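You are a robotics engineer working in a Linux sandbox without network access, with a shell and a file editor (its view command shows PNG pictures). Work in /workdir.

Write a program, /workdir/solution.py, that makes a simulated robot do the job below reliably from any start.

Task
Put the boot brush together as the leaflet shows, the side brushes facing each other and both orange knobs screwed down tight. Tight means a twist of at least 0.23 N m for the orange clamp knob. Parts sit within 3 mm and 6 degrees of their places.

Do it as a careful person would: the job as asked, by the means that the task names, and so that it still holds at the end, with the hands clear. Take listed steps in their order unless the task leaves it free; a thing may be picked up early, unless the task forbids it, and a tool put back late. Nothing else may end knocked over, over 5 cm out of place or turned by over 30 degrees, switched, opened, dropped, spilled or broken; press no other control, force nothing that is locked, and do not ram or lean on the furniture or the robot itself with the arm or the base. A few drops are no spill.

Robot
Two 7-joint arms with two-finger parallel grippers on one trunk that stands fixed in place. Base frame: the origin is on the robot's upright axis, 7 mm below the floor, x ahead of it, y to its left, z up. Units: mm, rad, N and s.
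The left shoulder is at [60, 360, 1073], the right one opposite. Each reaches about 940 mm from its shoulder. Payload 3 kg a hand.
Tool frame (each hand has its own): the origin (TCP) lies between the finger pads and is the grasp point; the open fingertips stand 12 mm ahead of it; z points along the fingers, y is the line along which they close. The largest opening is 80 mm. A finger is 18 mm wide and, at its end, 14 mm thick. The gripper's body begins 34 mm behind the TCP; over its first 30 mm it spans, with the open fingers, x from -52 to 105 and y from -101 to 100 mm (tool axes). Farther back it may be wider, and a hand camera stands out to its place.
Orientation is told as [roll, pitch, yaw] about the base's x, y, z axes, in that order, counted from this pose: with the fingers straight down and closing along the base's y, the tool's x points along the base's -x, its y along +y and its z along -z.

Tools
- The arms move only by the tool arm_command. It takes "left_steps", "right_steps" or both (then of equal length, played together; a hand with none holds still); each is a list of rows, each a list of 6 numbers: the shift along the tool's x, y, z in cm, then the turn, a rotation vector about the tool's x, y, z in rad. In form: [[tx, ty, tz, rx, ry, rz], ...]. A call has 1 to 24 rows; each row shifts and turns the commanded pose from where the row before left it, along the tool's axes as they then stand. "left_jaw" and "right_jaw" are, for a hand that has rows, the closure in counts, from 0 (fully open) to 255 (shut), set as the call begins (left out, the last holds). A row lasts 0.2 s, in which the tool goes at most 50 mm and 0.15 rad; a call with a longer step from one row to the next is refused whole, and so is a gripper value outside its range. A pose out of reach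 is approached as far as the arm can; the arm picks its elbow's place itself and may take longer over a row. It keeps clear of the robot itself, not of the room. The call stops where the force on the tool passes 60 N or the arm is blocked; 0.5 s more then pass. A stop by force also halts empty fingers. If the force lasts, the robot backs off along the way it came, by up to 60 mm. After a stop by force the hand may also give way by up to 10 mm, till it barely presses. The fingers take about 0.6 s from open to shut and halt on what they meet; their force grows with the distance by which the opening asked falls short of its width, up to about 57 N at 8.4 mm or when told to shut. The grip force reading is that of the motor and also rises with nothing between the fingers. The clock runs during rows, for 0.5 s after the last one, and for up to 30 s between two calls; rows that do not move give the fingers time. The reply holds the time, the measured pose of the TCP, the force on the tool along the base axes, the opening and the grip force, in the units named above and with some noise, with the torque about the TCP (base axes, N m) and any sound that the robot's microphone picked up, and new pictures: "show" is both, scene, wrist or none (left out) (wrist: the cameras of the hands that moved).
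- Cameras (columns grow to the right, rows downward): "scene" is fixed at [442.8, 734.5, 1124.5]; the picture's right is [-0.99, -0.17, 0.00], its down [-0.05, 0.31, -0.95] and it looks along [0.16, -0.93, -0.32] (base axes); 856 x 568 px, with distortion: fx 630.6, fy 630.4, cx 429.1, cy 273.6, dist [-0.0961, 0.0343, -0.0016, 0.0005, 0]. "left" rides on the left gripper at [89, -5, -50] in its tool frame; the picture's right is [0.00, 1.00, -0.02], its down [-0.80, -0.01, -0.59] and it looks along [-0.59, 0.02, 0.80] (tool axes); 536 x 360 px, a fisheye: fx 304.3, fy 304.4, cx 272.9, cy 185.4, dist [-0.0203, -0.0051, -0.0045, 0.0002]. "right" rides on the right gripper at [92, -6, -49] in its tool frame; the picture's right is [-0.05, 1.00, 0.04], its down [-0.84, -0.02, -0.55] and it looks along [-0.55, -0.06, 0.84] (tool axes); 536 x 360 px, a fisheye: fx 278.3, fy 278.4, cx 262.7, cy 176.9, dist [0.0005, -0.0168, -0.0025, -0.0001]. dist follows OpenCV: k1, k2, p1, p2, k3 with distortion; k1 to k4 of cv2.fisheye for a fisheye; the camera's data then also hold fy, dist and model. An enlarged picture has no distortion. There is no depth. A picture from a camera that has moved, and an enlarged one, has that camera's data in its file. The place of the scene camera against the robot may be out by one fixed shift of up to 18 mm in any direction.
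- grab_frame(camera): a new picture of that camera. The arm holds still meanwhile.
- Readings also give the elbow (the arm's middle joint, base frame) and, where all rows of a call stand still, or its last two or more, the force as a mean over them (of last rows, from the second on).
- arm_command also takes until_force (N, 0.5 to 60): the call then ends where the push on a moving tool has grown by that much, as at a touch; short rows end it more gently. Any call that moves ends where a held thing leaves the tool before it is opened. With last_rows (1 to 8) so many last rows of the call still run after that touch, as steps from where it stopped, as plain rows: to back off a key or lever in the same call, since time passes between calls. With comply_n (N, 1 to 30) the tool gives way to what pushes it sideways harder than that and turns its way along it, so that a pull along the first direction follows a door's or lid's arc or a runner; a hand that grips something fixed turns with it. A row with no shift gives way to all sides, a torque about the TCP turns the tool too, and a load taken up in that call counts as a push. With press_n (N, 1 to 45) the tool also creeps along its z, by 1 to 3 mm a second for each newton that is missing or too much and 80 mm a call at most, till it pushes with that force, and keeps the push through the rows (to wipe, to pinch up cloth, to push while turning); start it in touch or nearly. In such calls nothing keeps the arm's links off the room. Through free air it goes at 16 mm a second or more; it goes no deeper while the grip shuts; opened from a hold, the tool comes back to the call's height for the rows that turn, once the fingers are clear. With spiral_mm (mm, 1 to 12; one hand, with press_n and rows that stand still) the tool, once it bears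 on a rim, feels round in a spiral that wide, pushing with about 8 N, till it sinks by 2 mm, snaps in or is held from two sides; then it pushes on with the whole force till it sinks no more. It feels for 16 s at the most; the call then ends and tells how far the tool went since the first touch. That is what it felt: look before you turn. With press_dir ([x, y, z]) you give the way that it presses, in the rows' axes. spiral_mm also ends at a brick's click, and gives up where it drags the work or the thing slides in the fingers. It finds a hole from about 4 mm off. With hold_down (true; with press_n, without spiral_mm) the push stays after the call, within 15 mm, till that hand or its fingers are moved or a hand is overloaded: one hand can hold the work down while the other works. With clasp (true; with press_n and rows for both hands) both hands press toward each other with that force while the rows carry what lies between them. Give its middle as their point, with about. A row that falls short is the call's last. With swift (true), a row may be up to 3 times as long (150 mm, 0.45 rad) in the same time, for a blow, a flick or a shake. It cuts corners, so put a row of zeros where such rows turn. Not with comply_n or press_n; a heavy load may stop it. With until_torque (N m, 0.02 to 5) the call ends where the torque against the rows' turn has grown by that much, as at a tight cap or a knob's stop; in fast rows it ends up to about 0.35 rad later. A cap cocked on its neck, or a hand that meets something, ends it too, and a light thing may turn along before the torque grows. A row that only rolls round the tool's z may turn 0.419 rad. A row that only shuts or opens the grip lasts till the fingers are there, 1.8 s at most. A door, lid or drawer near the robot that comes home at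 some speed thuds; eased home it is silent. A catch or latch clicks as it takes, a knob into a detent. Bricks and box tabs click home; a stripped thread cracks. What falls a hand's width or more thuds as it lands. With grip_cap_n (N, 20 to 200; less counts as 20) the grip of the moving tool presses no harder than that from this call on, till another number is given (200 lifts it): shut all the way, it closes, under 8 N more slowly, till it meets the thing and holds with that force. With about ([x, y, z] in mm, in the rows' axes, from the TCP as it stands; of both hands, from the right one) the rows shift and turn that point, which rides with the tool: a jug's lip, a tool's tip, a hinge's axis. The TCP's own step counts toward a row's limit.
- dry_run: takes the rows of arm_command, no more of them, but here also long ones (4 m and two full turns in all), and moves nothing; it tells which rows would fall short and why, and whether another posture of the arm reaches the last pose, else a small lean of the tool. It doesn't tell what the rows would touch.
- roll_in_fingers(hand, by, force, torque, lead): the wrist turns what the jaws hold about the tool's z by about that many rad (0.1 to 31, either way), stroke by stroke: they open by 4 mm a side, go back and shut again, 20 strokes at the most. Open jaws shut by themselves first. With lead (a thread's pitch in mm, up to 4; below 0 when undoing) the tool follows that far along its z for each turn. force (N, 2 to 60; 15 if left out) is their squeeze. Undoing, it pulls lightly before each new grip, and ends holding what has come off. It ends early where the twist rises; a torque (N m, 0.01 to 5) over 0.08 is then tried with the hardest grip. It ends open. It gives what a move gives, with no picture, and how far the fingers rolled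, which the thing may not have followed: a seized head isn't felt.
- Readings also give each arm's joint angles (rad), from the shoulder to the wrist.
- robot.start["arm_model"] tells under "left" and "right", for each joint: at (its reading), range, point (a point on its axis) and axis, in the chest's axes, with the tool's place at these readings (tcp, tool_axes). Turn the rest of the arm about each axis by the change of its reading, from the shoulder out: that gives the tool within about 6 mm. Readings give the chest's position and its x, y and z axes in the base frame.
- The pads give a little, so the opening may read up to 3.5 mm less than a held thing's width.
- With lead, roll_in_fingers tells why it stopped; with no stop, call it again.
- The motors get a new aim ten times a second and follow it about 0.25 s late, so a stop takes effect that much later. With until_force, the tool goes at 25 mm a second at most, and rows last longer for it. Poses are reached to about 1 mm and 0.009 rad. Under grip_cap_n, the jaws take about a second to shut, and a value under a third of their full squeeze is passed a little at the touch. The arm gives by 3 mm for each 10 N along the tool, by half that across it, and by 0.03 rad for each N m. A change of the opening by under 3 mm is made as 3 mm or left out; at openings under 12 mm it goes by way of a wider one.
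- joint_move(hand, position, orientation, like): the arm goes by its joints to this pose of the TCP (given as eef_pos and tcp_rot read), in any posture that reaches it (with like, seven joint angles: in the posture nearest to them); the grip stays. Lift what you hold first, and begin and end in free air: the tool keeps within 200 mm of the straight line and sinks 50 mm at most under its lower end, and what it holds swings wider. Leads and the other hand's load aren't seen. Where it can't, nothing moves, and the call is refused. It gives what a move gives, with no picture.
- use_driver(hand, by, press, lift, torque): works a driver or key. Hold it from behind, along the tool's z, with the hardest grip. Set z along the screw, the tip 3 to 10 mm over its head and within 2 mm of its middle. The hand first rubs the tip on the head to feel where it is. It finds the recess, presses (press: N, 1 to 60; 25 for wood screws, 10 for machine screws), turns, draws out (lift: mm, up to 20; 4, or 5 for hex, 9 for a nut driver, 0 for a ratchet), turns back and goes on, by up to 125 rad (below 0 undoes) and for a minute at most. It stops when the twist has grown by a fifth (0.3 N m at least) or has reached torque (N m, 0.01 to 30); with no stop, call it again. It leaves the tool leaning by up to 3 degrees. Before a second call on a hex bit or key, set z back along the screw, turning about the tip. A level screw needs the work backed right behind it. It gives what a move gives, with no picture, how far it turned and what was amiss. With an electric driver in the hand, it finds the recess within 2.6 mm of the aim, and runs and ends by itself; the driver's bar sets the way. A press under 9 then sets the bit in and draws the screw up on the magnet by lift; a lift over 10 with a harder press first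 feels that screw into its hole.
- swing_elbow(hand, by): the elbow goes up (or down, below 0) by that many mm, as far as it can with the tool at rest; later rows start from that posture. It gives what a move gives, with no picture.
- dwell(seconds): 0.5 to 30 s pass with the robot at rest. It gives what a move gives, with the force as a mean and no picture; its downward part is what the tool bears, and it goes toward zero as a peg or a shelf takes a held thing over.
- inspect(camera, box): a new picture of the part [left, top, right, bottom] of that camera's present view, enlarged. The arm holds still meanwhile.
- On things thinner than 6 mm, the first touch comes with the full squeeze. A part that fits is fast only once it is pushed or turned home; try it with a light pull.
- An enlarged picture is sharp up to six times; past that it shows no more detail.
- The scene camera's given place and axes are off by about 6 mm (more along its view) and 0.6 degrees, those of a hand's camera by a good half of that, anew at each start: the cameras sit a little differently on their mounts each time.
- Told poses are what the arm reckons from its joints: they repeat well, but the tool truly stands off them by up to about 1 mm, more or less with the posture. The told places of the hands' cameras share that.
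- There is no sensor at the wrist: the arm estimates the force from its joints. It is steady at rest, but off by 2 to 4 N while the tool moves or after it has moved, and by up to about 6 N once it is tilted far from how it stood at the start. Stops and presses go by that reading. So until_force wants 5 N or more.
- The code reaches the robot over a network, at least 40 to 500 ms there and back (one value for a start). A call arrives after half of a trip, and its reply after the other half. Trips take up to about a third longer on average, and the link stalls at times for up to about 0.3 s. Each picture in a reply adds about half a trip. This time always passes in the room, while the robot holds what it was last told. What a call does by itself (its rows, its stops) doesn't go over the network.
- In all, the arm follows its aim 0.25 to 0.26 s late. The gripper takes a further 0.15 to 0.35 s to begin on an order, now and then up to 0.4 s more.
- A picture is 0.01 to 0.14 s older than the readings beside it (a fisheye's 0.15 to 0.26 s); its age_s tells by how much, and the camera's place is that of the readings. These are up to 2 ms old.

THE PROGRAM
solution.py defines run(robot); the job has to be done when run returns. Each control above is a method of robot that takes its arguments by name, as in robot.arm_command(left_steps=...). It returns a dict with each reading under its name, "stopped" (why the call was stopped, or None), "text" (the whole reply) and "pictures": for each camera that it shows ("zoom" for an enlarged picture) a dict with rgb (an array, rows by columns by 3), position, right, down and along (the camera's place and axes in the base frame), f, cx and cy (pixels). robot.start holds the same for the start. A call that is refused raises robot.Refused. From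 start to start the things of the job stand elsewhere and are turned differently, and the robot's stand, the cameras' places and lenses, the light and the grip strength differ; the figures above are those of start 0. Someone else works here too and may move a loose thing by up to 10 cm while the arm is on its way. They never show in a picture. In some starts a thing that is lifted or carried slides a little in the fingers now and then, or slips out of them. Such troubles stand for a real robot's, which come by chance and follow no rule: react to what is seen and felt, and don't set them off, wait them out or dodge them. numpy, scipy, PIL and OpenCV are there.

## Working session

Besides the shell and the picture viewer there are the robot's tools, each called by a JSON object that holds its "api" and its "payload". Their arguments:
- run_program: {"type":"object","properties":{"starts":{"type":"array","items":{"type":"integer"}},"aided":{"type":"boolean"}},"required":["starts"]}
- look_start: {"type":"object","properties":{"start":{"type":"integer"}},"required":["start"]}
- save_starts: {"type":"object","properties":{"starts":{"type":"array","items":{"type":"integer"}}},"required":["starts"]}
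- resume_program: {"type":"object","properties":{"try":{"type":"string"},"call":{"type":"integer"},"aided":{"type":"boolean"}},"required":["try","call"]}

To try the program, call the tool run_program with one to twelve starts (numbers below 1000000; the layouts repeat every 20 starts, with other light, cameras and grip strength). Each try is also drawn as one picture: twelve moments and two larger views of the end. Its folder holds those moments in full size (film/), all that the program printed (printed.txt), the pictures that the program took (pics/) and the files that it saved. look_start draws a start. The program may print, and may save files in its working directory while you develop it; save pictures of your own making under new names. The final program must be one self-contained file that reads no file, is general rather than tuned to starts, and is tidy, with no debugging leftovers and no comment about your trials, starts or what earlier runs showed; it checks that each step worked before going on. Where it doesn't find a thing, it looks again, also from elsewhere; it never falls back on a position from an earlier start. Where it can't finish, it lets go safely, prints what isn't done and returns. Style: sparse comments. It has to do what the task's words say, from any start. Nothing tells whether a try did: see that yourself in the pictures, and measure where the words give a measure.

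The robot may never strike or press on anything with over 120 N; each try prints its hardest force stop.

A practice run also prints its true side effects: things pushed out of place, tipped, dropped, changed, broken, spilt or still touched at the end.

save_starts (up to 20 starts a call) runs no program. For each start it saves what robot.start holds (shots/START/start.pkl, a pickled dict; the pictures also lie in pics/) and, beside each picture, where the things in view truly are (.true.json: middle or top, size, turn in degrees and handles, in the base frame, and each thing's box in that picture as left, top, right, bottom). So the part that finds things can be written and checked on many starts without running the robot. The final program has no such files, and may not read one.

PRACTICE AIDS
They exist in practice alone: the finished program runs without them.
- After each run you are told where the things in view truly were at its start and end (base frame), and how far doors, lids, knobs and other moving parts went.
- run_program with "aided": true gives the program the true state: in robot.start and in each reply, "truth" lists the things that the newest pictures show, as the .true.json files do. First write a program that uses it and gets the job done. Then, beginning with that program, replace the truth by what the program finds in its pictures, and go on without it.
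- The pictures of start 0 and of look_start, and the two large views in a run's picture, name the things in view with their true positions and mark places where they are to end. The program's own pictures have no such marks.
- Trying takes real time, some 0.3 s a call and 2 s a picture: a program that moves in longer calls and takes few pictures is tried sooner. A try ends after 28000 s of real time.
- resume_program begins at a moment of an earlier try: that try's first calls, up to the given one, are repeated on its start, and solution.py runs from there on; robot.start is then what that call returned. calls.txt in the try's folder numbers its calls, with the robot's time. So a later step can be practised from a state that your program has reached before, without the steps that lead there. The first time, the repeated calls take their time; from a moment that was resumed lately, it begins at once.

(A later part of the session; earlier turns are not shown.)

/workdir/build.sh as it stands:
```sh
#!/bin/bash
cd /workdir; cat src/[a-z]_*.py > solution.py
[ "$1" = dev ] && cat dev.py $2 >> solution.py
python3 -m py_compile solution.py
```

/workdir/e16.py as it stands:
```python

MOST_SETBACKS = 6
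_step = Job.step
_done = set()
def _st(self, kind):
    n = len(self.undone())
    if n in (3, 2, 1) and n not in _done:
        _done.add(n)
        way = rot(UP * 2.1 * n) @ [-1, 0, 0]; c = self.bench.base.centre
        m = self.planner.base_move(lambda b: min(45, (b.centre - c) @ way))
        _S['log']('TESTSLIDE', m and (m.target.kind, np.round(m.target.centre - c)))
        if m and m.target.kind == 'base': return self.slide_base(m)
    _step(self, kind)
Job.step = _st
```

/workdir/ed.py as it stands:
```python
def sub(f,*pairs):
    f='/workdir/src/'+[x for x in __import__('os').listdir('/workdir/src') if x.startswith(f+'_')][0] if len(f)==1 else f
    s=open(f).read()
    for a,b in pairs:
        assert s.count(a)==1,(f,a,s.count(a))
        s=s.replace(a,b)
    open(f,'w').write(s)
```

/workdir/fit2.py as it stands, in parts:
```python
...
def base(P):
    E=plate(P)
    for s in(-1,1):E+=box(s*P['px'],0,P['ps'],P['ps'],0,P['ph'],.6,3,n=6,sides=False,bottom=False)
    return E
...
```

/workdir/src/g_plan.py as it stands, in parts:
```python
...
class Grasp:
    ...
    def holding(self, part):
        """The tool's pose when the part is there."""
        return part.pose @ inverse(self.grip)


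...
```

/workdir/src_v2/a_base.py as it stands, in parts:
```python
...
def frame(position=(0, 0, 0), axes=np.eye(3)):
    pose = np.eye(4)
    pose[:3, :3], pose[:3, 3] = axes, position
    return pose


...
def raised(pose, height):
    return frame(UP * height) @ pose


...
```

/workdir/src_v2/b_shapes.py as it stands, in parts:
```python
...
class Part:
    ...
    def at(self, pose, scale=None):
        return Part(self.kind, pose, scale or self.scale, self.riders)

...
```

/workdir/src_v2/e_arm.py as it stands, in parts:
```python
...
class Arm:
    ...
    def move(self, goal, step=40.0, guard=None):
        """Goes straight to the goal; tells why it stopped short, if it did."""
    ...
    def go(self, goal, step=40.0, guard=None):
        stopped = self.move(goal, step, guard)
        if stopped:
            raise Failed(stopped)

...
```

```bash
cd /workdir && cat src/h_job.py
```

```text
# ---------------------------------------------------------------- screwing a knob down

THREAD_PITCH = 1.25
KNOB_GRIP = 18.5
WRIST_GIVE = 0.03


class Screw:
    """Turns a knob down its stud stroke by stroke; the knob is in the fingers to begin with."""

    def __init__(self, arm, seat_height):
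        self.arm, self.seat_height, self.width = arm, seat_height, arm.width
        self.axis = arm.held.pose @ frame(axes=DOWN)
        self.height, self.lag = (arm.pose @ self.axis)[2, 3], 0.0
        arm.held = None

    def turn(self, angle, step, **options):
        """Turns about the knob's axis, the tightening way; tells whether it was stopped."""
        arm, count = self.arm, int(np.ceil(abs(angle) / step))
        poses = [self.axis @ flat(0, 0, 0, a) @ inverse(self.axis) for a in np.linspace(0, angle, count + 1)]
        before = arm.wrist_turn(arm.pose)
        stopped = arm.command(np.round(rows_through(poses), 6).tolist(), **options)
        turned = before - arm.wrist_turn(arm.pose)
        self.height -= max(turned, 0) * THREAD_PITCH / (2 * np.pi)
        self.lag += angle - turned
        return stopped

    def twist(self):
        """The torque on the knob; how far the wrist lags behind its aim backs the noisy reading."""
        return 0.6 * (self.lag - 0.003) / WRIST_GIVE + 0.4 * self.arm.twist

    def stroke(self, angle, step, press):
        """Tells whether the knob grew stiff on the way."""
        angle = min(angle, 23.9 * step, self.arm.wrist_turn(self.arm.pose) + WRIST_RANGE)
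        return self.turn(angle, step, press_n=press, press_dir=self.axis[:3, 2].tolist(), until_torque=0.33)

    def regrip(self):
        """Lets go of the knob, winds the wrist back by whole flats and takes it again."""
        arm = self.arm
        arm.ease()
        arm.jaw(self.width + 14)
        knob = arm.aim @ self.axis
        arm.go(tool_pose((*knob[:2, 3], max(self.height, self.seat_height) + KNOB_GRIP), lean_and_yaw(arm.aim)[1]), 3)
        self.axis = np.eye(4)
        flats = int((WRIST_RANGE - arm.wrist_turn(arm.pose)) / (np.pi / 4))
        if flats:
            self.turn(-flats * np.pi / 4, 0.4)
        arm.jaw(0)
        self.lag = 0.0
        if abs(arm.width - self.width) > 3.5:
            raise Failed("the knob came off its stud")

    def tighten(self):
        """Turns on in small steps, pressing the base down so that it does not turn along."""
        self.arm.press(32)
        twists, tight = [], False
        while len(twists) < 8 and not tight:
            self.turn(0.1, 0.05, press_n=32 + len(twists))
            twists.append(self.twist())
            tight = any(sum(twists[-count:]) / count > least for count, least in ((2, 0.46), (3, 0.37), (5, 0.31)))
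            if len(twists) > 3 and np.mean(twists[-3:]) < 0.15:
                break
        self.arm.ease()
        return tight

    def run(self):
        self.arm.jaw(0)
        stiff = self.stroke(np.pi, 0.14, 6)
        for _ in range(80):
            left = self.height - self.seat_height
            if left < -5:
                break
            if stiff or self.arm.wrist_turn(self.arm.pose) < 0.5 - WRIST_RANGE:
                self.regrip()
            if stiff and self.tighten():
                return
            if left > 2.5:
                stiff = self.stroke(2 * np.pi, 0.4, 8)
            else:
                stiff = self.stroke(1.0, 0.12, 26) or self.twist() > 0.2
        raise Failed("the knob did not get tight")


# ---------------------------------------------------------------- the job

MOST_SETBACKS = 25


class Job:
    def __init__(self, robot):
        self.bench = Bench(robot)
        self.planner = Planner(self.bench)
        self.grasp, self.setbacks = None, (Failed, robot.Refused)

    def undone(self):
        return [seat.kind for kind in ORDER for seat in self.bench.open_seats(kind)]

    def work(self):
        surveyed, setbacks = False, 0
        for _ in range(70):
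            try:
                if not surveyed:
                    self.let_go()
                    self.bench.survey(np.random.default_rng(setbacks).uniform(-40, 20, 2) * (setbacks > 0))
                    surveyed = True
                if not self.undone():
                    return
                self.step(self.undone()[0])
            except self.setbacks as setback:
                print(f"Looking again: {setback}")
                self.planner.mishaps += [self.grasp] if self.grasp else []
                self.grasp, surveyed, setbacks = None, False, setbacks + 1
                if setbacks > MOST_SETBACKS:
                    return

    def step(self, kind):
        move = self.approach(kind)
        if move.target.kind == "base":
            self.slide_base(move)
            return
        self.bench.loose.remove(move.grasp.part)
        self.take(move.grasp)
        if move.seat:
            self.fit(move)
        elif move.face is None:
            self.lay(move.grasp.arm, move.target)
        else:
            self.tip_over(move)

    def plan(self, kind, parts=()):
        parts = [part for part in parts if part.kind == kind] or self.bench.lying(kind)
        if not parts:
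            raise Failed(f"no {kind} in sight")
        return self.planner.next_move(parts, self.bench.open_seats(kind))

    def approach(self, kind):
        """Hovers over the next part to take, and plans again from a close look at it."""
        bench, move = self.bench, self.plan(kind)
        for _ in range(4):
            grasp, arm, part = move.grasp, move.grasp.arm, move.grasp.part
            self.grasp = grasp
            if part is bench.base:
                return move
            bench.make_way(arm)
            arm.jaw(grasp.opening)
            bench.travel(arm, backed_off(grasp.pose, max(45, bench.table + 80 - grasp.pose[2, 3])))
            fit = bench.recheck(part, [arm.look()])
            if fit.visible and fit.support < (0.6 if part.foot < bench.table + 4 else 0.3):
                bench.loose.remove(part)
                raise Failed(f"the {part.kind} is not where it was")
            part.pose = fit.part.pose
            move = self.plan(kind, [part])
            way = inverse(grasp.pose) @ move.grasp.pose
            if move.grasp.arm is arm and move.grasp.part is part and norm(way[:3, 3]) < 20 and norm(rotvec(way)) < 0.5:
                return move
        raise Failed(f"no steady view of the {kind}")

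    def take(self, grasp):
        self.grasp, arm = grasp, grasp.arm
        arm.jaw(grasp.opening)
        arm.go(backed_off(grasp.pose, arm.aim[2, 3] - grasp.pose[2, 3]), guard=12)
        arm.go(grasp.pose, guard=10)
        short = (inverse(arm.pose) @ grasp.pose)[:3, 3] * [1, 0, 1]
        arm.grip()
        if not 0.78 * grasp.width < arm.width < grasp.width + 3:
            raise Failed(f"the fingers did not close on the {grasp.part.kind}")
        arm.held = grasp.part.at(frame(short) @ grasp.grip)

    def release(self, arm):
        """Opens as far as there is room and backs away upward."""
        room = clearance(hand_boxes(arm.pose, arm.width + 5)[:6], self.bench.points())
        arm.held = None
        arm.jaw(arm.width + 5 + np.clip(2 * room - 2, 0, 11))
        clear = backed_off(arm.aim, 30)
        arm.go(clear if arm.reaches(clear) else raised(arm.aim, 30), 8)
        arm.go(at_height(arm.aim, max(arm.aim[2, 3], self.bench.table + 160)), 25)

    def lower(self, arm, target):
        """Brings the held part down on the table."""
        goal = target.pose @ inverse(arm.held.pose)
        self.bench.travel(arm, raised(goal, 40))
        if not arm.move(raised(goal, 15), guard=8):
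            arm.move(raised(goal, -1.5), 1.5, guard=6)
        if arm.pose[2, 3] > goal[2, 3] + 20:
            raise Failed("something is in the way on the table")

    def lay(self, arm, target):
        self.lower(arm, target)
        self.release(arm)
        self.bench.loose.append(target)
        self.planner.last_laid = target

    def tip_over(self, move):
        """Opens with the part on its edge and helps it over with the trailing finger."""
        arm, target = move.grasp.arm, move.target
        onward = -unit(target.pose[:3, :3] @ move.face * [1, 1, 0])
        self.lower(arm, target)
        arm.held = None
        for _ in range(3):
            arm.jaw(arm.width + 6)
            arm.move(frame(onward * 8 + UP) @ arm.aim, 3, guard=10)
        self.release(arm)
        tipped = target.levelled(move.face).resting(*(target.centre + 8 * onward)[:2], self.bench.table)
        if not self.bench.examine(tipped):
            raise Failed(f"the {target.kind} is not where it was put")

    def slide_base(self, move):
        bench, grasp, arm = self.bench, move.grasp, move.grasp.arm
        bench.make_way(arm)
        arm.jaw(grasp.opening)
        bench.travel(arm, raised(grasp.pose, 60))
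        if not bench.confirm_base(arm.look()):
            raise Failed("the base is not where it was")
        self.take(grasp)
        arm.held = None
        arm.jaw(0)
        arm.go(grasp.holding(move.target), guard=25)
        bench.base = move.target
        arm.jaw(grasp.opening)
        self.release(arm)
        self.review_base(arm)

    def let_go(self):
        """Frees the hands, laying down what they hold."""
        for arm in self.bench.arms:
            if arm.held:
                arm.grip()
            if arm.held and arm.width > 8:
                try:
                    self.lay_aside(arm)
                except self.setbacks as setback:
                    print(f"Letting go where it is: {setback}")
            if arm.held or arm.pose[2, 3] < self.bench.table + 150:
                self.release(arm)

    def lay_aside(self, arm):
        part = arm.load(arm.pose)
        grasp = Grasp(arm, part, arm.pose, arm.width, arm.width)
        for target in self.planner.free_places(part.levelled(), (0, 1, -1), self.bench.points()):
            if self.planner.can_set_down(grasp, target):
                return self.lay(arm, target)
        raise Failed("no free place on the table")

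    def check_hold(self, arm, view):
        """Measures how the part sits in the fingers."""
        part = arm.load(view.tool)
        fit = refit(part, [view], (6, 1, 10, 0, 0, 0), (10, 1, 10, 0, 0.25, 0), axes=view.tool[:3, :3])
        if fit.visible and fit.support < 0.35:
            raise Failed(f"the {part.kind} has shifted in the fingers")
        arm.held = part.at(inverse(view.tool) @ fit.part.pose)
        return fit.part

    def line_up(self, arm, seat, target, reviewed):
        """Holds the part just over its seat, going by views that show both."""
        bench = self.bench
        foot = bench.table + ENTRY[seat.kind] * target.scale + 18

        def hover():
            return at_height(seat.nearest(bench.base, target.pose).pose, foot) @ inverse(arm.held.pose)

        bench.travel(arm, hover())
        for _ in range(4):
            view = arm.look()
            load = self.check_hold(arm, view).boxes(2)
            if not reviewed and not bench.confirm_base(view, load):
                self.review_base(arm)
                return self.line_up(arm, seat, target, reviewed=True)
            error = norm((hover() - arm.pose)[:2, 3])
            arm.go(hover(), guard=12)
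            if error < 2:
                break
        return seat.nearest(bench.base, target.pose)

    def fit(self, move):
        bench, arm, seat = self.bench, move.grasp.arm, move.seat
        if seat.kind != "knob" or not seat.holds(bench.base, move.grasp.part):
            self.put_in(arm, seat, move.target)
        if seat.kind == "knob":
            Screw(arm, move.target.pose[2, 3]).run()
        seat.felt_home = True
        self.release(arm)
        self.check_seat(arm, seat)

    def put_in(self, arm, seat, target):
        for attempt in range(3):
            target = self.line_up(arm, seat, target, reviewed=attempt > 0)
            hover = arm.aim[2, 3]
            if seat.kind in BRUSHES:
                arm.jaw(0)
            if self.start_knob(arm, target) if seat.kind == "knob" else self.insert(arm, target):
                return
            arm.go(at_height(arm.aim, hover), 5)
            self.review_base(arm)
        raise Failed(f"the {seat.kind} did not go into its seat")

    def work_in(self, arm, bottom, enough):
        """Lowers the tool below that height. On a rim it hops about before it slides, which may drag the base."""
        centre = arm.aim
        for hop in range(1, 12):
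            arm.move(at_height(arm.aim, bottom), 2, guard=7)
            height = arm.pose[2, 3]
            if height < enough and tilt_of(inverse(centre) @ arm.pose) < 0.015:
                return True
            shift = rot(UP * 2.4 * hop) @ [0.5 + 0.6 * np.sqrt(hop), 0, 0]
            arm.go(at_height(arm.aim, height + 2.5))
            arm.go(at_height(frame(shift) @ centre @ flat(0, 0, 0, 0.009 * np.sin(4 * hop)), height + 2.5))
        height = arm.press(9, spiral=4)
        arm.go(at_height(arm.aim, height))
        return height < enough

    def insert(self, arm, target):
        """Lowers the part till it bears in its seat; a riser goes as far as the hand can follow it."""
        depth = lowest_on(target, arm.held.pose, self.bench.table)[2, 3]
        bottom = depth - (0 if target.kind == "riser" else 4)
        return self.work_in(arm, bottom, depth + (2 if target.kind == "tread brush" else 6))

    def start_knob(self, arm, target):
        """Sets the knob on its stud, which has entered when the knob sinks deeper than it does off centre."""
        tip = at_height(target.pose, self.bench.table + STUD * target.scale) @ inverse(arm.held.pose)
        aside = tip @ frame((0, 5, 0))
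        arm.move(raised(aside, 6), guard=7)
        if not arm.move(raised(aside, -10), 1.5, guard=6):
            return False
        level = arm.pose[2, 3]
        arm.held = arm.held.at(inverse(at_height(tip, level)) @ tip @ arm.held.pose)
        arm.go(at_height(aside, level + 4))
        arm.go(at_height(tip, level + 4))
        return self.work_in(arm, level - 16, level - 1.5) and arm.pose[2, 3] > level - 8

    def review_base(self, arm, boxes=()):
        """Follows the base in new views from several sides, as the work may have shifted it."""
        bench, turn = self.bench, arm.wrist_turn(arm.pose)
        views = [bench.look(arm)]
        for swivel in (1.3, 2.4):
            views.append(bench.look_at(arm, bench.base.centre, turn - np.copysign(swivel, turn)))
            loads = [box for view in views if arm.held for box in arm.load(view.tool).boxes(2)]
            if bench.track_base(views[-2:], 15, [*boxes, *loads]):
                return views
        raise Failed("the base is not where it was")

    def check_seat(self, arm, seat):
        bench = self.bench
        views = self.review_base(arm, seat.parts(bench.base)[0].boxes(4))
        if not bench.sits(seat, views):
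            raise Failed(f"the {seat.kind} does not sit right")
        bench.mark(seat, True)

    def withdraw(self):
        try:
            self.let_go()
            for arm in self.bench.arms:
                self.bench.park(arm)
        except self.setbacks as setback:
            print(f"The arms are not parked: {setback}")


def run(robot):
    job = Job(robot)
    job.work()
    job.withdraw()
    if job.undone():
        print("Not fitted: " + ", ".join(job.undone()))
```

```bash
cd /workdir && cat src/g_plan.py
```

```text
# ---------------------------------------------------------------- choosing grasps

# How far under its top an upright part is gripped, and the height of its foot when it first meets its seat.
GRIP_DEPTH = {"tread brush": 18.5, "riser": 6.0, "side brush": 12.0, "knob": 1.0}
ENTRY = {"tread brush": RIM, "riser": STUD, "side brush": STUD, "knob": STUD}
PALM = 31.0


def plain_grasp(part, length):
    """A grasp is told by its shift along the part, pitch, roll, a twist that the closing fingers take out, and lift."""
    return [(0, 0, 0, 0, 0)]


def usual_grasps(part, length):
    shifts = [shift for shift in (0, 15, -15, 30, -30, 45, -45) if abs(shift) < max(1, length / 2 - 15)]
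    pitches = (0, 0.25, -0.25, 0.5, -0.5) + (() if part.upright else (0.7, -0.7, 0.85, -0.85))
    return itertools.product(shifts, pitches, (0, 0.15, -0.15), [0], [0])


def awkward_grasps(part, length):
    spread = length / 2 - 8, 0.85, 0.3, 0.6 * (length < 60), 5
    return np.random.default_rng(0).integers(-3, 4, (600, 5)) / 3 * spread + (0, 0, 0, 0, 5)


class Grasp:
    def __init__(self, arm, part, pose, width, opening, twist=0.0, cost=0.0):
        self.arm, self.part, self.pose, self.width, self.opening, self.cost = arm, part, pose, width, opening, cost
        self.grip = inverse(pose) @ part.turned(UP * twist).pose

    @property
    def square(self):
        return self.grip[2, 2] < -0.995

    def holding(self, part):
        """The tool's pose when the part is there."""
        return part.pose @ inverse(self.grip)


class Move:
    """A grasp and where it puts the part: into a seat, or on the table, maybe to tip over with that face on top."""

    def __init__(self, grasp, target, seat=None, face=None):
        self.grasp, self.target, self.seat, self.face = grasp, target, seat, face


def lowest_on(seated, grip, table):
    """The tool's pose when it has put the part into its seat as far as the posts let it."""
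    pose = seated.pose @ inverse(grip)
    if seated.kind == "riser":
        return at_height(pose, max(pose[2, 3], table + STUD * seated.scale - PALM + 25 * norm(pose[:2, 2])))
    return pose


class Planner:
    def __init__(self, bench):
        self.bench, self.mishaps, self.last_laid = bench, [], None

    def grasps(self, part, variants=usual_grasps, least_room=1.0):
        """Ways to take the part that are in reach and touch nothing else, best first."""
        points, own = self.bench.points(part), part.surface()
        points = points[np.linalg.norm(points - part.centre, axis=1) < 340]
        top = part.pose[:3, :3] @ part.top
        depth = (GRIP_DEPTH[part.kind] if part.upright else 10) * part.scale
        centre = part.centre + top * (part.extent(top) - part.centre @ top - depth)
        found = []
        for across in part.faces[np.abs(part.faces @ part.top) < 0.1] @ part.pose[:3, :3].T:
            along = np.cross(top, across)
            length, width = (part.extent(way) + part.extent(-way) for way in (along, across))
            for shift, pitch, roll, twist, lift in variants(part, length) if width < 70 else ():
                pose = frame(centre, rot(top * twist) @ np.c_[along, across, -top]) @ nudge([shift, 0, 0, 0, pitch, 0])
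                pose = pose @ nudge([0, 0, 0, roll, 0, 0])
                opening = min(80.0, width + 7 + 50 * abs(roll) + 0.8 * length * abs(twist))
                cost = np.abs([shift, pitch, roll, twist, lift]) @ [0.2, 16, 60, 20, 1] - 0.08 * shift
                lift = max(lift, self.bench.table + 2.5 - hand_foot(pose, opening + 12))
                ways = [Grasp(arm, part, raised(pose, lift), width, opening, twist, cost) for arm in self.bench.arms]
                found += [g for g in ways if lift < depth + 5 and g.arm.reaches(g.pose)
                          and self.rate(g, points) > least_room and clearance(hand_boxes(pose, width)[6:], own) > 2]
        return sorted(found, key=lambda grasp: grasp.cost)

    def rate(self, grasp, points):
        """Adds what speaks against the grasp to its cost, and tells how much room there is for it."""
        arm, pose = grasp.arm, grasp.pose
        room = hand_clearance(pose, grasp.opening, points)
        grasp.opening = min(80.0, grasp.opening + np.clip(room, -2, 12))
        way = inverse(arm.pose) @ pose
        grasp.cost += (max(0, 12 - room, 20 - 9 * room) + 0.2 * max(0, 15 - arm.spare_reach(pose)) + norm(rotvec(way))
                       + min(3, norm((pose - arm.pose)[:2, 3]) / 20) - arm.sign * pose[1, 3] / 100)
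        grasp.cost += 8 * sum(arm is old.arm and norm((pose - old.pose) * [60, 60, 60, 1]) < 14 for old in self.mishaps)
        return room

    def direct(self, grasps, seats):
        """The best grasp from which the part can go straight into one of the seats."""
        best, least, base = None, np.inf, self.bench.base
        for grasp in grasps:
            if not grasp.square or grasp.cost >= least:
                continue
            points = self.bench.points(grasp.part)
            for seat in [seat for seat in seats if seat.holds(base, grasp.part)] or seats:
                for seated in seat.parts(base):
                    pose = lowest_on(seated, grasp.grip, self.bench.table)
                    if not grasp.arm.reaches(pose):
                        continue
                    room = hand_clearance(pose, grasp.width + 5, points)
                    cost = grasp.cost + max(0, 3 - room) + 0.2 * max(0, 25 - grasp.arm.spare_reach(pose))
                    if seat.kind == "knob":
                        cost += WRIST_RANGE - grasp.arm.wrist_turn(pose)
                    if room > -1 and cost < least:
                        best, least = Move(grasp, seated, seat), cost
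        return best

    def free_places(self, part, eighth_turns, points, margin=24):
        """Places on the table for the part that are clear of the points, nearest first."""
        inner = ndimage.binary_erosion(self.bench.room.top, iterations=int(margin / CELL) - 2)
        turned = [part.turned(UP * turn * np.pi / 4) for turn in eighth_turns]
        spots = grid((400, -360), (760, 360), 24)
        for spot in spots[np.argsort(np.linalg.norm(spots - part.centre[:2], axis=1))]:
            for moved in (way.resting(*spot, self.bench.table) for way in turned):
                if inner[cell_of(np.concatenate(moved.corners()))].all() and clearance(moved.boxes(), points) > margin:
                    yield moved

    def can_set_down(self, grasp, moved):
        pose, width = grasp.holding(moved), grasp.width + 16
        return (grasp.arm.reaches(pose) and hand_foot(pose, width) > self.bench.table + 1
                and hand_clearance(pose, width, self.bench.points(grasp.part)) > 8)

    def relay(self, part, grasps, seats=(), clear_of=()):
        """A move to a place on the table from where the part can go on to a seat."""
        chosen = [g for arm in self.bench.arms for g in [g for g in grasps if g.arm is arm][:4]]
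        points = np.concatenate([self.bench.points(), *(thing.surface() for thing in clear_of)])
        for moved in self.free_places(part.levelled(), (0, 1, -1, 2, -2, 4), points) if chosen else ():
            grasp = min((g for g in chosen if self.can_set_down(g, moved)), key=lambda g: g.cost, default=None)
            if grasp and (not seats or self.direct(self.grasps(moved, plain_grasp), seats)):
                return Move(grasp, moved)
        return None

    def tipping(self, grasp, face):
        """The part turned as far toward having that face on top as the hand can follow it, and what that costs."""
        part, table = grasp.part, self.bench.table
        level, back = part.levelled(face), unit(swing(UP, part.pose[:3, :3] @ face))
        ways = []
        for short in np.arange(0, 1.05, 0.06):
            tipped = level.turned(back * short).resting(*part.centre[:2], table)
            drop = max(0, table + 2.5 - hand_foot(grasp.holding(tipped), grasp.width + 16))
            if drop < 12 and lean_of(grasp.holding(tipped)) < 0.9:
                ways.append((grasp.cost + 100 * short + 1.5 * drop + 3 * (tipped.centre[2] - table), tipped, drop))
        return min(ways, key=lambda way: way[0], default=None)

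    def turn_over(self, part, grasps):
        """A move that lets the part go on an edge, so that it tips a quarter turn nearer to upright."""
        faces = part.faces[np.abs(part.faces @ part.top) < 0.1]
        worth = np.abs(faces[:, 2]) if part.kind in REVERSIBLE else faces[:, 2]
        flush = [grasp for grasp in grasps if abs(grasp.grip[1, :3] @ part.top) < 0.05]
        ways = [(self.tipping(grasp, face), grasp, face) for grasp in flush[:150]
                for face in faces[worth > worth.max() - 0.1]]
        ways = sorted((way for way in ways if way[0]), key=lambda way: way[0][0])
        for ((_, tipped, drop), grasp, face), margin in itertools.product(ways[:8], (40, 20)):
            for moved in self.free_places(tipped, (0, 1, -1, 2, -2, 3, -3, 4), self.bench.points(part), margin):
                moved = moved.at(raised(moved.pose, drop))
                if self.can_set_down(grasp, moved):
                    return Move(grasp, moved, face=face)
        return None

    def next_move(self, parts, seats):
        """Serves the seats, beginning with any part that lies on the base."""
        parts = [part for part in parts if clearance(self.bench.base.boxes(), part.surface()) < 2] or parts
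        grasps = {part: self.grasps(part) for part in parts}
        easy = [grasp for part, ways in grasps.items() for grasp in ways
                if grasp.cost < ways[0].cost + 8 or part is self.last_laid]
        too_far = parts[0].kind != "tread brush" and self.post_reach(self.bench.base) < 4
        move = self.base_move(self.post_reach) if too_far else None
        move = move or self.direct(sorted(easy, key=lambda grasp: grasp.cost), seats)
        for part, ways in grasps.items():
            if part.upright:
                move = move or self.relay(part, ways, seats) or self.direct(ways, seats)
        for part, ways in grasps.items():
            if not part.upright:
                move = move or self.turn_over(part, ways)
        for part in parts:
            move = move or self.make_room(part)
        if not move:
            raise Failed(f"no way to take the {parts[0].kind}")
        return move

    def make_room(self, part):
        """Moves a neighbour away from the part, or else the part itself into the open, or else the base."""
        move = None
        for other in sorted(self.bench.loose, key=lambda other: norm(other.centre - part.centre))[1:4]:
            if clearance(part.boxes(), other.surface()) < 22:
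                move = move or self.relay(other, self.grasps(other))
        move = move or self.relay(part, self.grasps(part, awkward_grasps, -1.5))
        if move or part.foot > self.bench.table + 4:
            return move
        return self.base_move(lambda base: min(box_distance(part.centre[None], base.boxes())[0], 110))

    def post_reach(self, base):
        """Spare reach of the better arm at the worse post, up to what is ample."""
        tips = apply(base.pose, np.array([[POST_X, 0, STUD], [-POST_X, 0, STUD]]) * base.scale)
        return min(14, *(max(arm.spare_reach(tool_pose(tip)) for arm in self.bench.arms if arm.sign * tip[1] > -150)
                         for tip in tips))

    def base_grasps(self):
        """Grasps on the bare posts and on the side brushes that are fitted."""
        base, grasps = self.bench.base, []
        for seat in (seat for seat in self.bench.seats if seat.kind == "side brush"):
            if seat.filled:
                width, holds = 56, itertools.product([(13, 38, 22), (13, -38, 22)], (1, 3))
            else:
                width, holds = 13, itertools.product([(0, 0, 19.5)], range(4))
            for (point, quarter), arm in itertools.product(holds, self.bench.arms):
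                pose = seat.parts(base)[0].pose @ tool_pose(np.array(point) * base.scale, quarter * np.pi / 2)
                grasps.append(Grasp(arm, base, pose, width * base.scale, width + 7))
        points = self.bench.points(base)
        return sorted((g for g in grasps if g.arm.reaches(g.pose) and self.rate(g, points) > 1), key=lambda g: g.cost)

    def base_move(self, worth):
        """A short slide of the base to a place of more worth, or first a move that clears its way."""
        bench, base, slides = self.bench, self.bench.base, []
        for shift in grid((-96, -96, 0), (96, 96, 0), 8):
            halfway, moved = (base.at(frame(shift * share) @ base.pose) for share in (0.5, 1))
            if (worth(moved) > worth(base) + 5 and self.post_reach(moved) > 8
                    and bench.room.top[cell_of(moved.corners()[0])].all()
                    and clearance(moved.boxes(), bench.room.obstacles) > 12):
                blocking = [part for part in bench.loose
                            if min(clearance(way.boxes(), part.surface()) for way in (halfway, moved)) < 4]
                slides.append((worth(moved) - 0.3 * norm(shift) - 15 * len(blocking), moved, blocking))
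        grasps = self.base_grasps()
        for _, moved, blocking in sorted(slides, key=lambda slide: -slide[0])[:40]:
            move = next((Move(grasp, moved) for grasp in grasps if self.can_set_down(grasp, moved)), None)
            if move and blocking:
                move = self.relay(blocking[0], self.grasps(blocking[0]), clear_of=[moved])
            if move:
                return move
        return None
```

```bash
cd /workdir && cat src/f_bench.py; ls runs 2>/dev/null | tail -5; ls; cat lg.sh fl.sh
```

```text
# ---------------------------------------------------------------- the workplace

ORDER = ("tread brush", "riser", "side brush", "knob")
SURVEY = [(730, 370, 0.3), (710, 130, 0.3), (590, 230, 0.45), (490, 420, 0.4)]
SURVEY_HEIGHT = 1070.0
ANY_WAY = (7, 7, 7, 0.25, 0.25, 0.25)
# How far above its seat a part may appear and still be in it; a knob is anywhere along its thread.
SEAT_PLAY = {"tread brush": 2.5, "riser": 6.0, "side brush": 4.0, "knob": 10.0}
SELF_SEATING = ("riser", "side brush")


def level_spread(part, shift=7.0, rise=0.0):
    return shift, shift, rise, 0, 0, 0.1 if max(part.high - part.low) > 80 else 0.4


class Seat:
    def __init__(self, kind, place, yaws):
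        self.kind, self.place, self.yaws = kind, np.array(place, float), yaws
        self.filled, self.felt_home = False, False
        self.riders = [solid.riding(flat(*place, yaws[0])) for solid in SHAPES[kind] if not solid.hollow]

    def parts(self, base):
        """The part in this seat, in each way round that fits."""
        return [Part(self.kind, base.pose @ flat(*self.place * base.scale, yaw), base.scale) for yaw in self.yaws]

    def nearest(self, base, pose):
        return max(self.parts(base), key=lambda part: part.pose[:3, 0] @ pose[:3, 0])

    def holds(self, base, part):
        error = inverse(self.nearest(base, part.pose).pose) @ part.pose
        askew = tilt_of(error) if self.kind == "knob" else norm(rotvec(error))
        return (part.kind == self.kind and askew < 0.13 and norm(error[:2, 3]) < 3
                and abs(error[2, 3]) < SEAT_PLAY[self.kind] + 2 * self.felt_home)


class Bench:
    """What is known of the table and the things on it, and how the arms get about above them."""

    def __init__(self, robot):
        self.arms = [Arm(robot, "right"), Arm(robot, "left")]
        self.base, self.room, self.ground, self.loose = None, None, None, []
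        self.table = 740.0
        self.seats = [Seat("tread brush", (0, side * POCKET_Y, PLATE), (0, np.pi)) for side in (1, -1)]
        for x, inward in ((POST_X, np.pi), (-POST_X, 0)):
            self.seats += [Seat("riser", (x, 0, PLATE), (0, np.pi)), Seat("side brush", (x, 0, PLATE + 43), (inward,)),
                           Seat("knob", (x, 0, PLATE + 75), np.arange(8) * np.pi / 4)]

    def open_seats(self, kind):
        return [seat for seat in self.seats if seat.kind == kind and not seat.filled]

    def lying(self, kind):
        return [part for part in self.loose if part.kind == kind]

    def missing(self, kind):
        return len(self.lying(kind)) < len(self.open_seats(kind))

    def mark(self, seat, filled):
        seat.filled = filled
        riders = [rider for seat in self.seats if seat.filled for rider in seat.riders]
        self.base = Part("base", self.base.pose, self.base.scale, riders)

    def parts(self, without=None):
        return [part for part in (self.base, *self.loose) if part and part is not without]

    def boxes(self, without=None):
        return [box for part in self.parts(without) for box in part.boxes()]

    def points(self, without=None):
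        fixed = self.room.obstacles if self.room else np.zeros((0, 3))
        return np.concatenate([fixed] + [part.surface() for part in self.parts(without)])

    def gap(self, arm, pose, points):
        """The room left around the hand and its load at that pose."""
        gaps = [hand_clearance(pose, arm.width, points), hand_foot(pose, arm.width) - self.table]
        if arm.held:
            load = arm.load(pose)
            gaps += [clearance(load.boxes(), points) - 8, load.foot - self.table - 20]
        return min(gaps)

    def travel(self, arm, goal):
        """Rises clear of everything, crosses over, and feels its way down to the goal."""
        points = self.points()
        for height in self.table + np.arange(80 if arm.held else 160, 330, 20):
            up, over = (at_height(pose, max(pose[2, 3], height)) for pose in (arm.aim, goal))
            if all(self.gap(arm, pose, points) > 14 for pose in arm.path(up, over, 15)):
                break
        if up[2, 3] > arm.aim[2, 3] + 1:
            arm.go(up, 20)
        arm.go(over, 25 if arm.held else 45)
        if over[2, 3] > goal[2, 3]:
            arm.go(goal, guard=12)

    def look(self, arm):
        view = arm.look()
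        bare = self.room.bare[::7] if self.room else grid((400, -300, self.table), (760, 300, self.table), 15)
        classify(view, bare, self.boxes())
        return view

    def look_at(self, arm, point, turn):
        """A view of the point with the wrist turned so far from the middle of its range."""
        points = self.points()
        for height in self.table + np.arange(165, 330, 30):
            pose = arm.drawn_in(tool_pose((*point[:2], height), arm.easy_yaw(point) + turn) @ frame((40, 0, 0)), 20)
            if self.gap(arm, pose, points) > 15:
                break
        self.travel(arm, pose)
        return self.look(arm)

    def look_around(self, point, arm=None):
        """Three close views of the point from different sides."""
        arm = arm or min(self.arms, key=lambda arm: norm(arm.shoulder - point))
        self.make_way(arm)
        turn = np.copysign(2.1, arm.wrist_turn(arm.pose))
        return [self.look_at(arm, point, angle) for angle in (turn, 0, -turn)]

    def survey_pose(self, arm, x, y, pitch):
        return arm.drawn_in(tool_pose((x, y * arm.sign, SURVEY_HEIGHT), pitch=pitch), 10)

    def park(self, arm):
        rest = self.survey_pose(arm, *SURVEY[-1])
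        if norm((arm.pose - rest)[:3, 3]) > 60:
            self.travel(arm, rest)

    def make_way(self, arm):
        self.park(self.arms[self.arms.index(arm) - 1])

    def sweep(self, shift):
        """Views of the whole table from high up."""
        views = []
        for arm in self.arms:
            self.make_way(arm)
            for x, y, pitch in SURVEY:
                self.travel(arm, self.survey_pose(arm, x + shift[0], y + shift[1], pitch))
                if arm.width < 75:
                    arm.jaw(80)
                views.append(self.look(arm))
        return views

    def survey(self, shift):
        """Looks over the whole table and brings everything up to date."""
        views = self.sweep(shift)
        if self.ground is None:
            self.discover(views)
        else:
            fits = [self.recheck(part, views) for part in self.loose]
            self.loose = [fit.part for fit in fits if fit.support > 0.7]
            if not self.track_base(views, 12):
                self.refind_base(views)
        for kind in ORDER:
            while self.missing(kind) and self.hunt(kind, views):
                pass
        self.room = Room(views, self.table, self.parts())
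        if not any(map(self.missing, ORDER)):
            self.ground = self.room.open_ground(self.table)

    def discover(self, views):
        """Measures the base, the cameras and the room, and finds the parts that stand upright."""
        self.base, self.room, self.loose = None, None, []
        self.find_base(views)
        self.room = Room(views, self.table, self.parts())
        self.measure_base(views)
        plan, allowed = Plan(views), ndimage.binary_dilation(self.room.top, iterations=3)
        for kind in ORDER:
            guesses = plan.candidates(Part(kind, np.eye(4), self.base.scale), self.table, allowed)
            fits = [(score, self.recheck(guess, views)) for score, guess in guesses]
            fits.sort(key=lambda item: -item[0] - item[1].support)
            found = [fit.part for score, fit in fits if fit.support > 0.75 and score + fit.support > 1.25]
            self.loose += found[:len(self.open_seats(kind))]
        self.room = Room(views, self.table, self.parts())
        self.ground = self.room.open_ground(self.table + 70)

    def find_base(self, views):
        def rough(some):
            for _, guess in Plan(some).candidates(Part("base", np.eye(4), 0.96), self.table, True)[:2]:
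                fit = Fit(guess, some, (10, 10, 16, 0, 0, 0.09, 0.05))
                if fit.support > 0.6:
                    return fit
            raise Failed("the base is not in sight")

        for arm in self.arms:
            arm.camera_error = np.eye(4)
        first, second = (rough([view for view in views if view.arm is arm]) for arm in self.arms)
        if first.part.pose[:3, 0] @ second.part.pose[:3, 0] < 0:
            second = Fit(second.part.turned(UP * np.pi), second.views, (1, 1, 1, 0, 0, 0.01))
        if norm(first.part.centre - second.part.centre) > 40:
            raise Failed("the views of the base disagree")
        self.base = calibrate(first.part, first.outlines + second.outlines, views)
        self.table = self.base.pose[2, 3]

    def measure_base(self, views):
        close = [view for arm in self.arms[::-1] for view in self.look_around(self.base.centre, arm)]
        for reach, touch in ((10, False), (2, True)):
            fits = [Fit(self.base, [view], np.array([1, 1, 1, 0.001, 0.001, 0.0025]) * reach) for view in views + close]
            outlines = [outline for fit in fits if fit.support > 0.6 for outline in fit.outlines]
            self.base = calibrate(self.base, outlines, views + close, self.touch_rim() if touch else None)
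            self.table = self.base.pose[2, 3]
            if sum(Fit(self.base, [view], (0.5, 0.5, 0, 0, 0, 0)).support < 0.5 for view in close) > 1:
                raise Failed("the views of the base disagree")

    def touch_rim(self):
        """Feels the height of the rib between the base's pockets."""
        points, rim = self.points(), self.table + RIM * self.base.scale
        poses = [tool_pose((*self.base.centre[:2], rim + SHUT_FINGERTIP), yaw_of(self.base.pose) + turn)
                 for turn in np.arange(0.5, 4) * np.pi / 2]
        ways = [(arm, pose) for arm in self.arms for pose in poses
                if arm.reaches(pose) and hand_clearance(raised(pose, 8), 0, points) > 6]
        if not ways:
            return None
        arm, pose = min(ways, key=lambda way: norm((way[0].pose - way[1]) * [50, 50, 50, 1]))
        self.make_way(arm)
        arm.jaw(0)
        self.travel(arm, raised(pose, 10))
        touched = arm.move(raised(pose, -10), 1, guard=6)
        height = arm.press(5) if touched else None
        arm.go(at_height(arm.aim, self.table + 160), 20)
        arm.jaw(80)
        if not touched or not self.track_base([arm.look()]):
            raise Failed("the base is not where it was")
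        return height - SHUT_FINGERTIP

    def track_base(self, views, reach=5.0, boxes=()):
        """Updates the base's place if the views show it about where it was."""
        others = [*self.boxes(self.base), *boxes]
        fit = refit(self.base, views, (1.5, 1.5, 0, 0, 0, 0.01), (reach, reach, 0, 0, 0, reach / 120), others)
        if fit.support > 0.6 and fit.visible >= 25:
            self.base = fit.part
        return fit.support > 0.6 or fit.visible < 25

    def confirm_base(self, view, boxes=()):
        """Whether one view shows the base where it was; a single view is not trusted with a larger shift."""
        before = self.base
        if self.track_base([view], 1.5, boxes) and norm(self.base.centre - before.centre) < 1.3:
            return True
        self.base = before
        return False

    def refind_base(self, views):
        """Looks for the base anywhere; of its two ways round, the fitted parts or else the smaller turn decide."""
        before, plan = self.base, Plan(views)
        for _, guess in plan.candidates(before, self.table, True, 0.1):
            ways = [guess, guess.turned(UP * np.pi)]
            self.base = max(ways, key=lambda way: plan.likeness(way)[cell_of(way.centre)]
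                            + 0.02 * way.pose[:3, 0] @ before.pose[:3, 0])
            if self.track_base(views, 20) and self.track_base(views):
                return
        self.base = before
        raise Failed("the base is not in sight")

    def recheck(self, part, views):
        level = part.pose[2, :3] @ part.top > 0.999
        return Fit(part, views, level_spread(part) if level else ANY_WAY, self.boxes(part))

    def sits(self, seat, views):
        """Whether the views show a part in the open seat."""
        seated = seat.parts(self.base)[0]
        fit = refit(seated, views, level_spread(seated, 1.5, 2), level_spread(seated, 5, 6), self.boxes())
        merit = Search(seated, views, self.parts(), self.table).merit(fit.part)
        return merit > max(-0.15 * (fit.visible > 60), 0.45 - 0.7 * fit.support) and seat.holds(self.base, fit.part)

    def hunt(self, kind, views):
        """Finds a part that may be in a seat, or lie anywhere and on any face."""
        self.room = Room(views, self.table, self.parts())
        search = Search(Part(kind, np.eye(4), self.base.scale), views, self.parts(), self.table)
        for seat in self.open_seats(kind):
            seated = seat.parts(self.base)[0]
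            possible = (kind != "knob" or seat.felt_home) and search.merit(seated) > -0.1
            if possible and self.sits(seat, self.look_around(seated.centre)):
                self.note(seated)
                return True
        guesses = [search.refine(spot) for spot in search.spots(self.ground)]
        allowed = ndimage.binary_dilation(self.ground, iterations=3)
        fits = [(merit, best_fit(guess, views, ANY_WAY, self.boxes())) for merit, guess in guesses
                if allowed[cell_of(guess.centre)]]
        likely = []
        for merit, fit in sorted(fits, key=lambda item: -3 * item[0] - item[1].support):
            if merit > 0 and merit + fit.support > 0.6 and all(norm(fit.part.centre - p.centre) > 20 for p in likely):
                likely.append(fit.part)
        return any(map(self.examine, likely[:3]))

    def examine(self, guess):
        """Takes a close look at where a part should be, and notes it if it is there."""
        views = self.look_around(guess.centre)
        search = Search(guess, views, self.parts(), self.table)
        fits = [best_fit(part, views, ANY_WAY, self.boxes()) for part in (guess, search.refine(guess.centre)[1])]
        fit = max(fits, key=lambda fit: fit.support + 2 * search.merit(fit.part))
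        if fit.support < 0.5 or search.merit(fit.part) < max(0.08, 0.9 - fit.support):
            return False
        self.note(self.settle(fit.part, views))
        return True

    def note(self, part):
        """A part seen in a seat is fitted if it slides home by itself or was felt to go home."""
        for seat in self.open_seats(part.kind):
            if seat.holds(self.base, part) and (part.kind in SELF_SEATING or seat.felt_home):
                self.mark(seat, True)
                return
        self.loose.append(part)

    def settle(self, part, views):
        """Takes a part that is nearly level, or nearly on the table, to be just that."""
        if part.pose[2, :3] @ part.top < 0.993:
            return part
        level = part.levelled()
        if level.foot < self.table + 4:
            level = level.resting(*level.centre[:2], self.table)
        fit = self.recheck(level, views)
        return fit.part if fit.support > 0.7 else part


044_start319
044_start320
045_start327
045_start335
045_start340
__pycache__
bs.py
build.sh
dev.py
e1.py
e10.py
e11.py
e12.py
e13.py
e14.py
e15.py
e16.py
e2.py
e3.py
e4.py
e5.py
e6.py
e7.py
e7h.py
e8.py
e9.py
ed.py
fit1.py
fit2.py
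fit3.py
fl.sh
geo.py
hs.py
kn.py
lay.py
lg.sh
lib0.py
mkrooms.py
mont.py
off.py
ov.sh
pics
runs
sf.py
shots
solution.py
src
src_v1
src_v2
start0
t1.py
t10.py
t11.py
t12.py
t13.py
t14.py
t15.py
t16.py
t17.py
t18.py
t19.py
t2.py
t20.py
t21.py
t22.py
t23.py
t24.py
t25.py
t26.py
t27.py
t28.py
t29.py
t3.py
t30.py
t31.py
t32.py
t33.py
t34.py
t35.py
t36.py
t37.py
t38.py
t4.py
t5.py
t6.py
t7.py
t8.py
t9.py
tmp
truth.py
#!/bin/bash
# lg.sh run start from to
sed -n "$3,$4p" runs/$1_start$2/log.txt | sed "s/; the commanded.*//; s/; the comm.*//; s/stopped in row/STOP/; s/the force on the tool changed by as much as was asked/GUARD/; s/(\(left\|right\) hand)://; s/'//g; s/until_//g; s/  */ /g; s/\[ /[/g; s/, / /g; s/-0\. /0 /g; s/ 0\. / 0 /g; s/ 0\. / 0 /g; s/ tilt 0//" | cut -c1-${5:-190}
#!/bin/bash
# fl.sh run  : list first-level failures
for d in runs/$1_start*; do echo "== ${d##*start}: $(grep -n 'FAILED' $d/log.txt | awk -F'[:|]' '$2!=p{print;p=$2}' | sed 's/! FAILED //; s/; the commanded.*//; s/stopped in row//; s/the force on the tool changed by as much as was asked/GUARD/' | cut -c1-110 | tr '\n' ';')"; done
```

```bash
cd /workdir && ./fl.sh 045; for s in 327 335 340; do grep -n "TESTSLIDE" runs/045_start$s/log.txt; done
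```

```text
== 327: 392:206|390 slide_base  1 (right hand): GUARD;570:344|642 slide_base  2 (right hand): GUARD;
== 335: 97:45|89 approach the tread brush is not where it was;158:82|166 line_up the tread brush slipped out of the fingers;544:304|572 slide_base  1 (right hand): GUARD;744:464|844 slide_base  1 (right hand): GUARD;
== 340: 
308:154|301 TESTSLIDE ('base', array([-48.,   0.,   0.]))
377:195|371 TESTSLIDE ('base', array([24., 40.,  0.]))
554:332|620 TESTSLIDE ('base', array([ 56., -24.,   0.]))
459:251|482 TESTSLIDE ('base', array([-48.,   0.,   0.]))
529:293|554 TESTSLIDE ('base', array([ 8., 48.,  0.]))
729:453|827 TESTSLIDE ('base', array([ 24., -40.,   0.]))
335:173|322 TESTSLIDE ('base', array([-48.,   0.,   0.]))
404:214|391 TESTSLIDE ('base', array([24., 40.,  0.]))
546:318|578 TESTSLIDE ('base', array([ 24., -40.,   0.]))
```

```bash
cd /workdir && ./lg.sh 045 327 377 394 230; echo; ./lg.sh 045 327 564 572 230; echo; ./lg.sh 045 340 412 422 230; echo;  ./lg.sh 045 327 318 324 230
```

```text
195|371 TESTSLIDE (base array([24. 40. 0.]))
195|371 > slide_base 
196|374 cmd r 1 {right_jaw: 15} [629.1 -110.7 908.0] [0.004 -0.002 1.019] F [-0.8 -0.6 -1.2] Tz -0.11 w 75.0 
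197|377 cmd r 13 [589.9 -136.3 903.7] [-0.002 0.0 -0.37] F [-0.1 -1.3 -2.0] Tz -0.21 w 75.0 
198|379 cmd r 2 {force: 12} [590.1 -135.7 874.6] [-0.002 0.0 -0.368] F [0.4 -0.4 -0.3] Tz -0.14 w 75.0 
199|379 fit#118 track_base base sup 1.00 n 48 d [-0.6 0.3 0 0 0 0 ] [649.7 -76.2 743. ] y69.1 t0.0 ERR [-0.3 0.8 1.6] 0.1
199|379 fit#119 track_base base sup 1.00 n 48 d [-0.6 0.3 0 0 0 0 ] [649.7 -76.2 743. ] y69.1 t0.0 ERR [-0.3 0.8 1.6] 0.1
199|379 > take 
200|380 cmd r 1 {right_jaw: 15} [590.1 -135.7 874.7] [-0.002 0.0 -0.368] F [0.4 -0.4 -0.3] Tz -0.15 w 75.0 
201|381 cmd r 2 {force: 12} [590.1 -135.7 874.7] [-0.002 0.0 -0.368] F [0.4 -0.4 -0.3] Tz -0.16 w 75.0 
202|384 cmd r 3 {force: 10} [590.2 -135.1 815.0] [-0.002 0.0 -0.368] F [0.1 -0.1 -0.8] Tz -0.14 w 75.0 
203|386 cmd r 1 {right_jaw: 255} [590.2 -135.1 815.1] [-0.002 0.0 -0.368] F [0.0 -0.1 -0.7] Tz -0.14 w 52.0 
204|388 cmd r 1 {right_jaw: 98} [590.2 -135.1 815.1] [-0.002 0.0 -0.368] F [0.1 -0.1 -0.8] Tz -0.14 w 52.0 
205|389 cmd r 1 {right_jaw: 255} [590.2 -135.1 815.1] [-0.002 0.0 -0.368] F [0.1 -0.2 -0.8] Tz -0.13 w 52.0 
206|390 cmd r 3 {force: 25} [591.9 -132.4 815.7] [-0.002 0.002 -0.365] F [3.0 3.8 -1.0] Tz 0.0 w 52.0 STOP 1 GUARD
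206|390 ! FAILED slide_base STOP 1 GUARD
206|390 ! FAILED step STOP 1 GUARD
206|390 > let_go

339|633 cmd r 2 {force: 12} [658.5 -157.4 874.5] [-0.002 0.003 -0.361] F [-0.1 0.3 -0.3] Tz -0.12 w 75.0 
340|636 cmd r 3 {force: 10} [658.4 -157.3 814.5] [-0.002 0.003 -0.361] F [0.4 -0.1 -0.6] Tz -0.1 w 75.0 
341|638 cmd r 1 {right_jaw: 255} [658.4 -157.6 814.6] [-0.002 0.003 -0.361] F [2.1 0.1 -0.2] Tz -0.06 w 51.5 
342|639 cmd r 1 {right_jaw: 100} [658.4 -157.6 814.6] [-0.002 0.003 -0.361] F [0.8 -0.3 -0.1] Tz -0.09 w 51.8 
343|640 cmd r 1 {right_jaw: 255} [658.4 -157.6 814.6] [-0.002 0.003 -0.361] F [0.5 -0.3 -0.2] Tz -0.12 w 51.5 
344|642 cmd r 3 {force: 25} [677.2 -167.1 814.6] [-0.002 0.002 -0.354] F [5.8 -5.2 -0.9] Tz -0.16 w 51.6 STOP 2 GUARD
344|642 ! FAILED slide_base STOP 2 GUARD
344|642 ! FAILED step STOP 2 GUARD
344|642 > let_go

219|399 cmd r 1 {right_jaw: 15} [553.0 -30.0 880.0] [0.002 -0.001 1.433] F [0.1 -1.3 0.9] Tz 0.15 w 75.2 
220|400 cmd r 2 {force: 12} [553.0 -30.0 880.0] [0.002 -0.001 1.433] F [0.4 -1.4 1.0] Tz 0.15 w 75.2 
221|403 cmd r 3 {force: 10} [552.6 -30.3 820.1] [-0.003 -0.002 1.426] F [0.7 -0.2 1.6] Tz 0.09 w 75.2 
222|405 cmd r 1 {right_jaw: 255} [552.7 -30.3 820.2] [-0.003 -0.002 1.426] F [0.8 -0.3 1.7] Tz 0.09 w 53.3 
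223|406 cmd r 1 {right_jaw: 94} [552.7 -30.3 820.2] [-0.003 -0.002 1.426] F [0.7 -0.2 1.6] Tz 0.09 w 53.3 
224|407 cmd r 1 {right_jaw: 255} [552.7 -30.3 820.2] [-0.003 -0.002 1.426] F [0.7 -0.1 1.6] Tz 0.1 w 53.3 
225|410 cmd r 3 {force: 25} [577.3 8.7 820.2] [-0.005 -0.002 1.414] F [-1.5 -3.6 0.9] Tz -0.37 w 53.3 
226|411 cmd r 1 {right_jaw: 15} [577.4 9.9 820.3] [-0.005 -0.002 1.431] F [-0.8 -1.5 -0.9] Tz -0.07 w 75.4 
226|411 > release right
227|412 cmd r 1 {right_jaw: 0} [576.9 9.7 819.9] [-0.005 -0.002 1.431] F [-0.1 -2.1 -0.4] Tz -0.04 w 80.0 
228|414 cmd r 5 [577.2 9.9 849.9] [-0.005 -0.002 1.431] F [0.5 -0.8 -2.2] Tz -0.12 w 80.0 

161|313 cmd r 3 {force: 10} [662.3 -159.6 812.4] [0.0 0.005 1.423] F [0.2 0.0 -2.3] Tz -0.08 w 32.0 
162|314 cmd r 1 {right_jaw: 255} [662.1 -159.6 812.4] [0.0 0.005 1.421] F [-0.5 -0.2 -2.3] Tz -0.16 w 13.0 
163|316 cmd r 1 {right_jaw: 223} [662.1 -159.6 812.4] [0.0 0.006 1.419] F [0.2 -0.3 -2.3] Tz -0.12 w 13.0 
164|317 cmd r 1 {right_jaw: 255} [662.1 -159.6 812.4] [0.0 0.006 1.419] F [-0.5 -0.6 -1.1] Tz 0.18 w 13.0 
165|319 cmd r 3 {force: 25} [618.4 -160.2 812.2] [-0.002 0.0 1.391] F [13.3 1.6 -0.6] Tz -0.9 w 15.0 
166|321 cmd r 1 {right_jaw: 153} [618.1 -160.3 812.3] [0.0 0.0 1.389] F [-0.2 -1.5 -0.2] Tz -0.13 w 31.9 
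166|321 > release right
```

```bash
cd /workdir && python3 - <<'E'
from ed import sub
sub('h',("""        arm.go(grasp.holding(move.target), guard=25)
        bench.base = move.target
""","""        # A slight lift keeps the leading edge from digging in.
        arm.go(raised(arm.aim, 3))
        arm.move(raised(grasp.holding(move.target), 3), guard=45)
        arm.go(raised(arm.aim, -3))
        bench.base = bench.base.at(frame((arm.pose - grasp.pose)[:3, 3] * [1, 1, 0]) @ bench.base.pose)
"""))
E
grep -n "def at(" -A6 src/b_shapes.py; ./build.sh dev e16.py
```

```text
77:    def at(self, pose, scale=None):
78-        return Part(self.kind, pose, scale or self.scale, self.riders)
79-
80-    @property
81-    def centre(self):
82-        return apply(self.pose, (self.low + self.high) / 2)
83-
```

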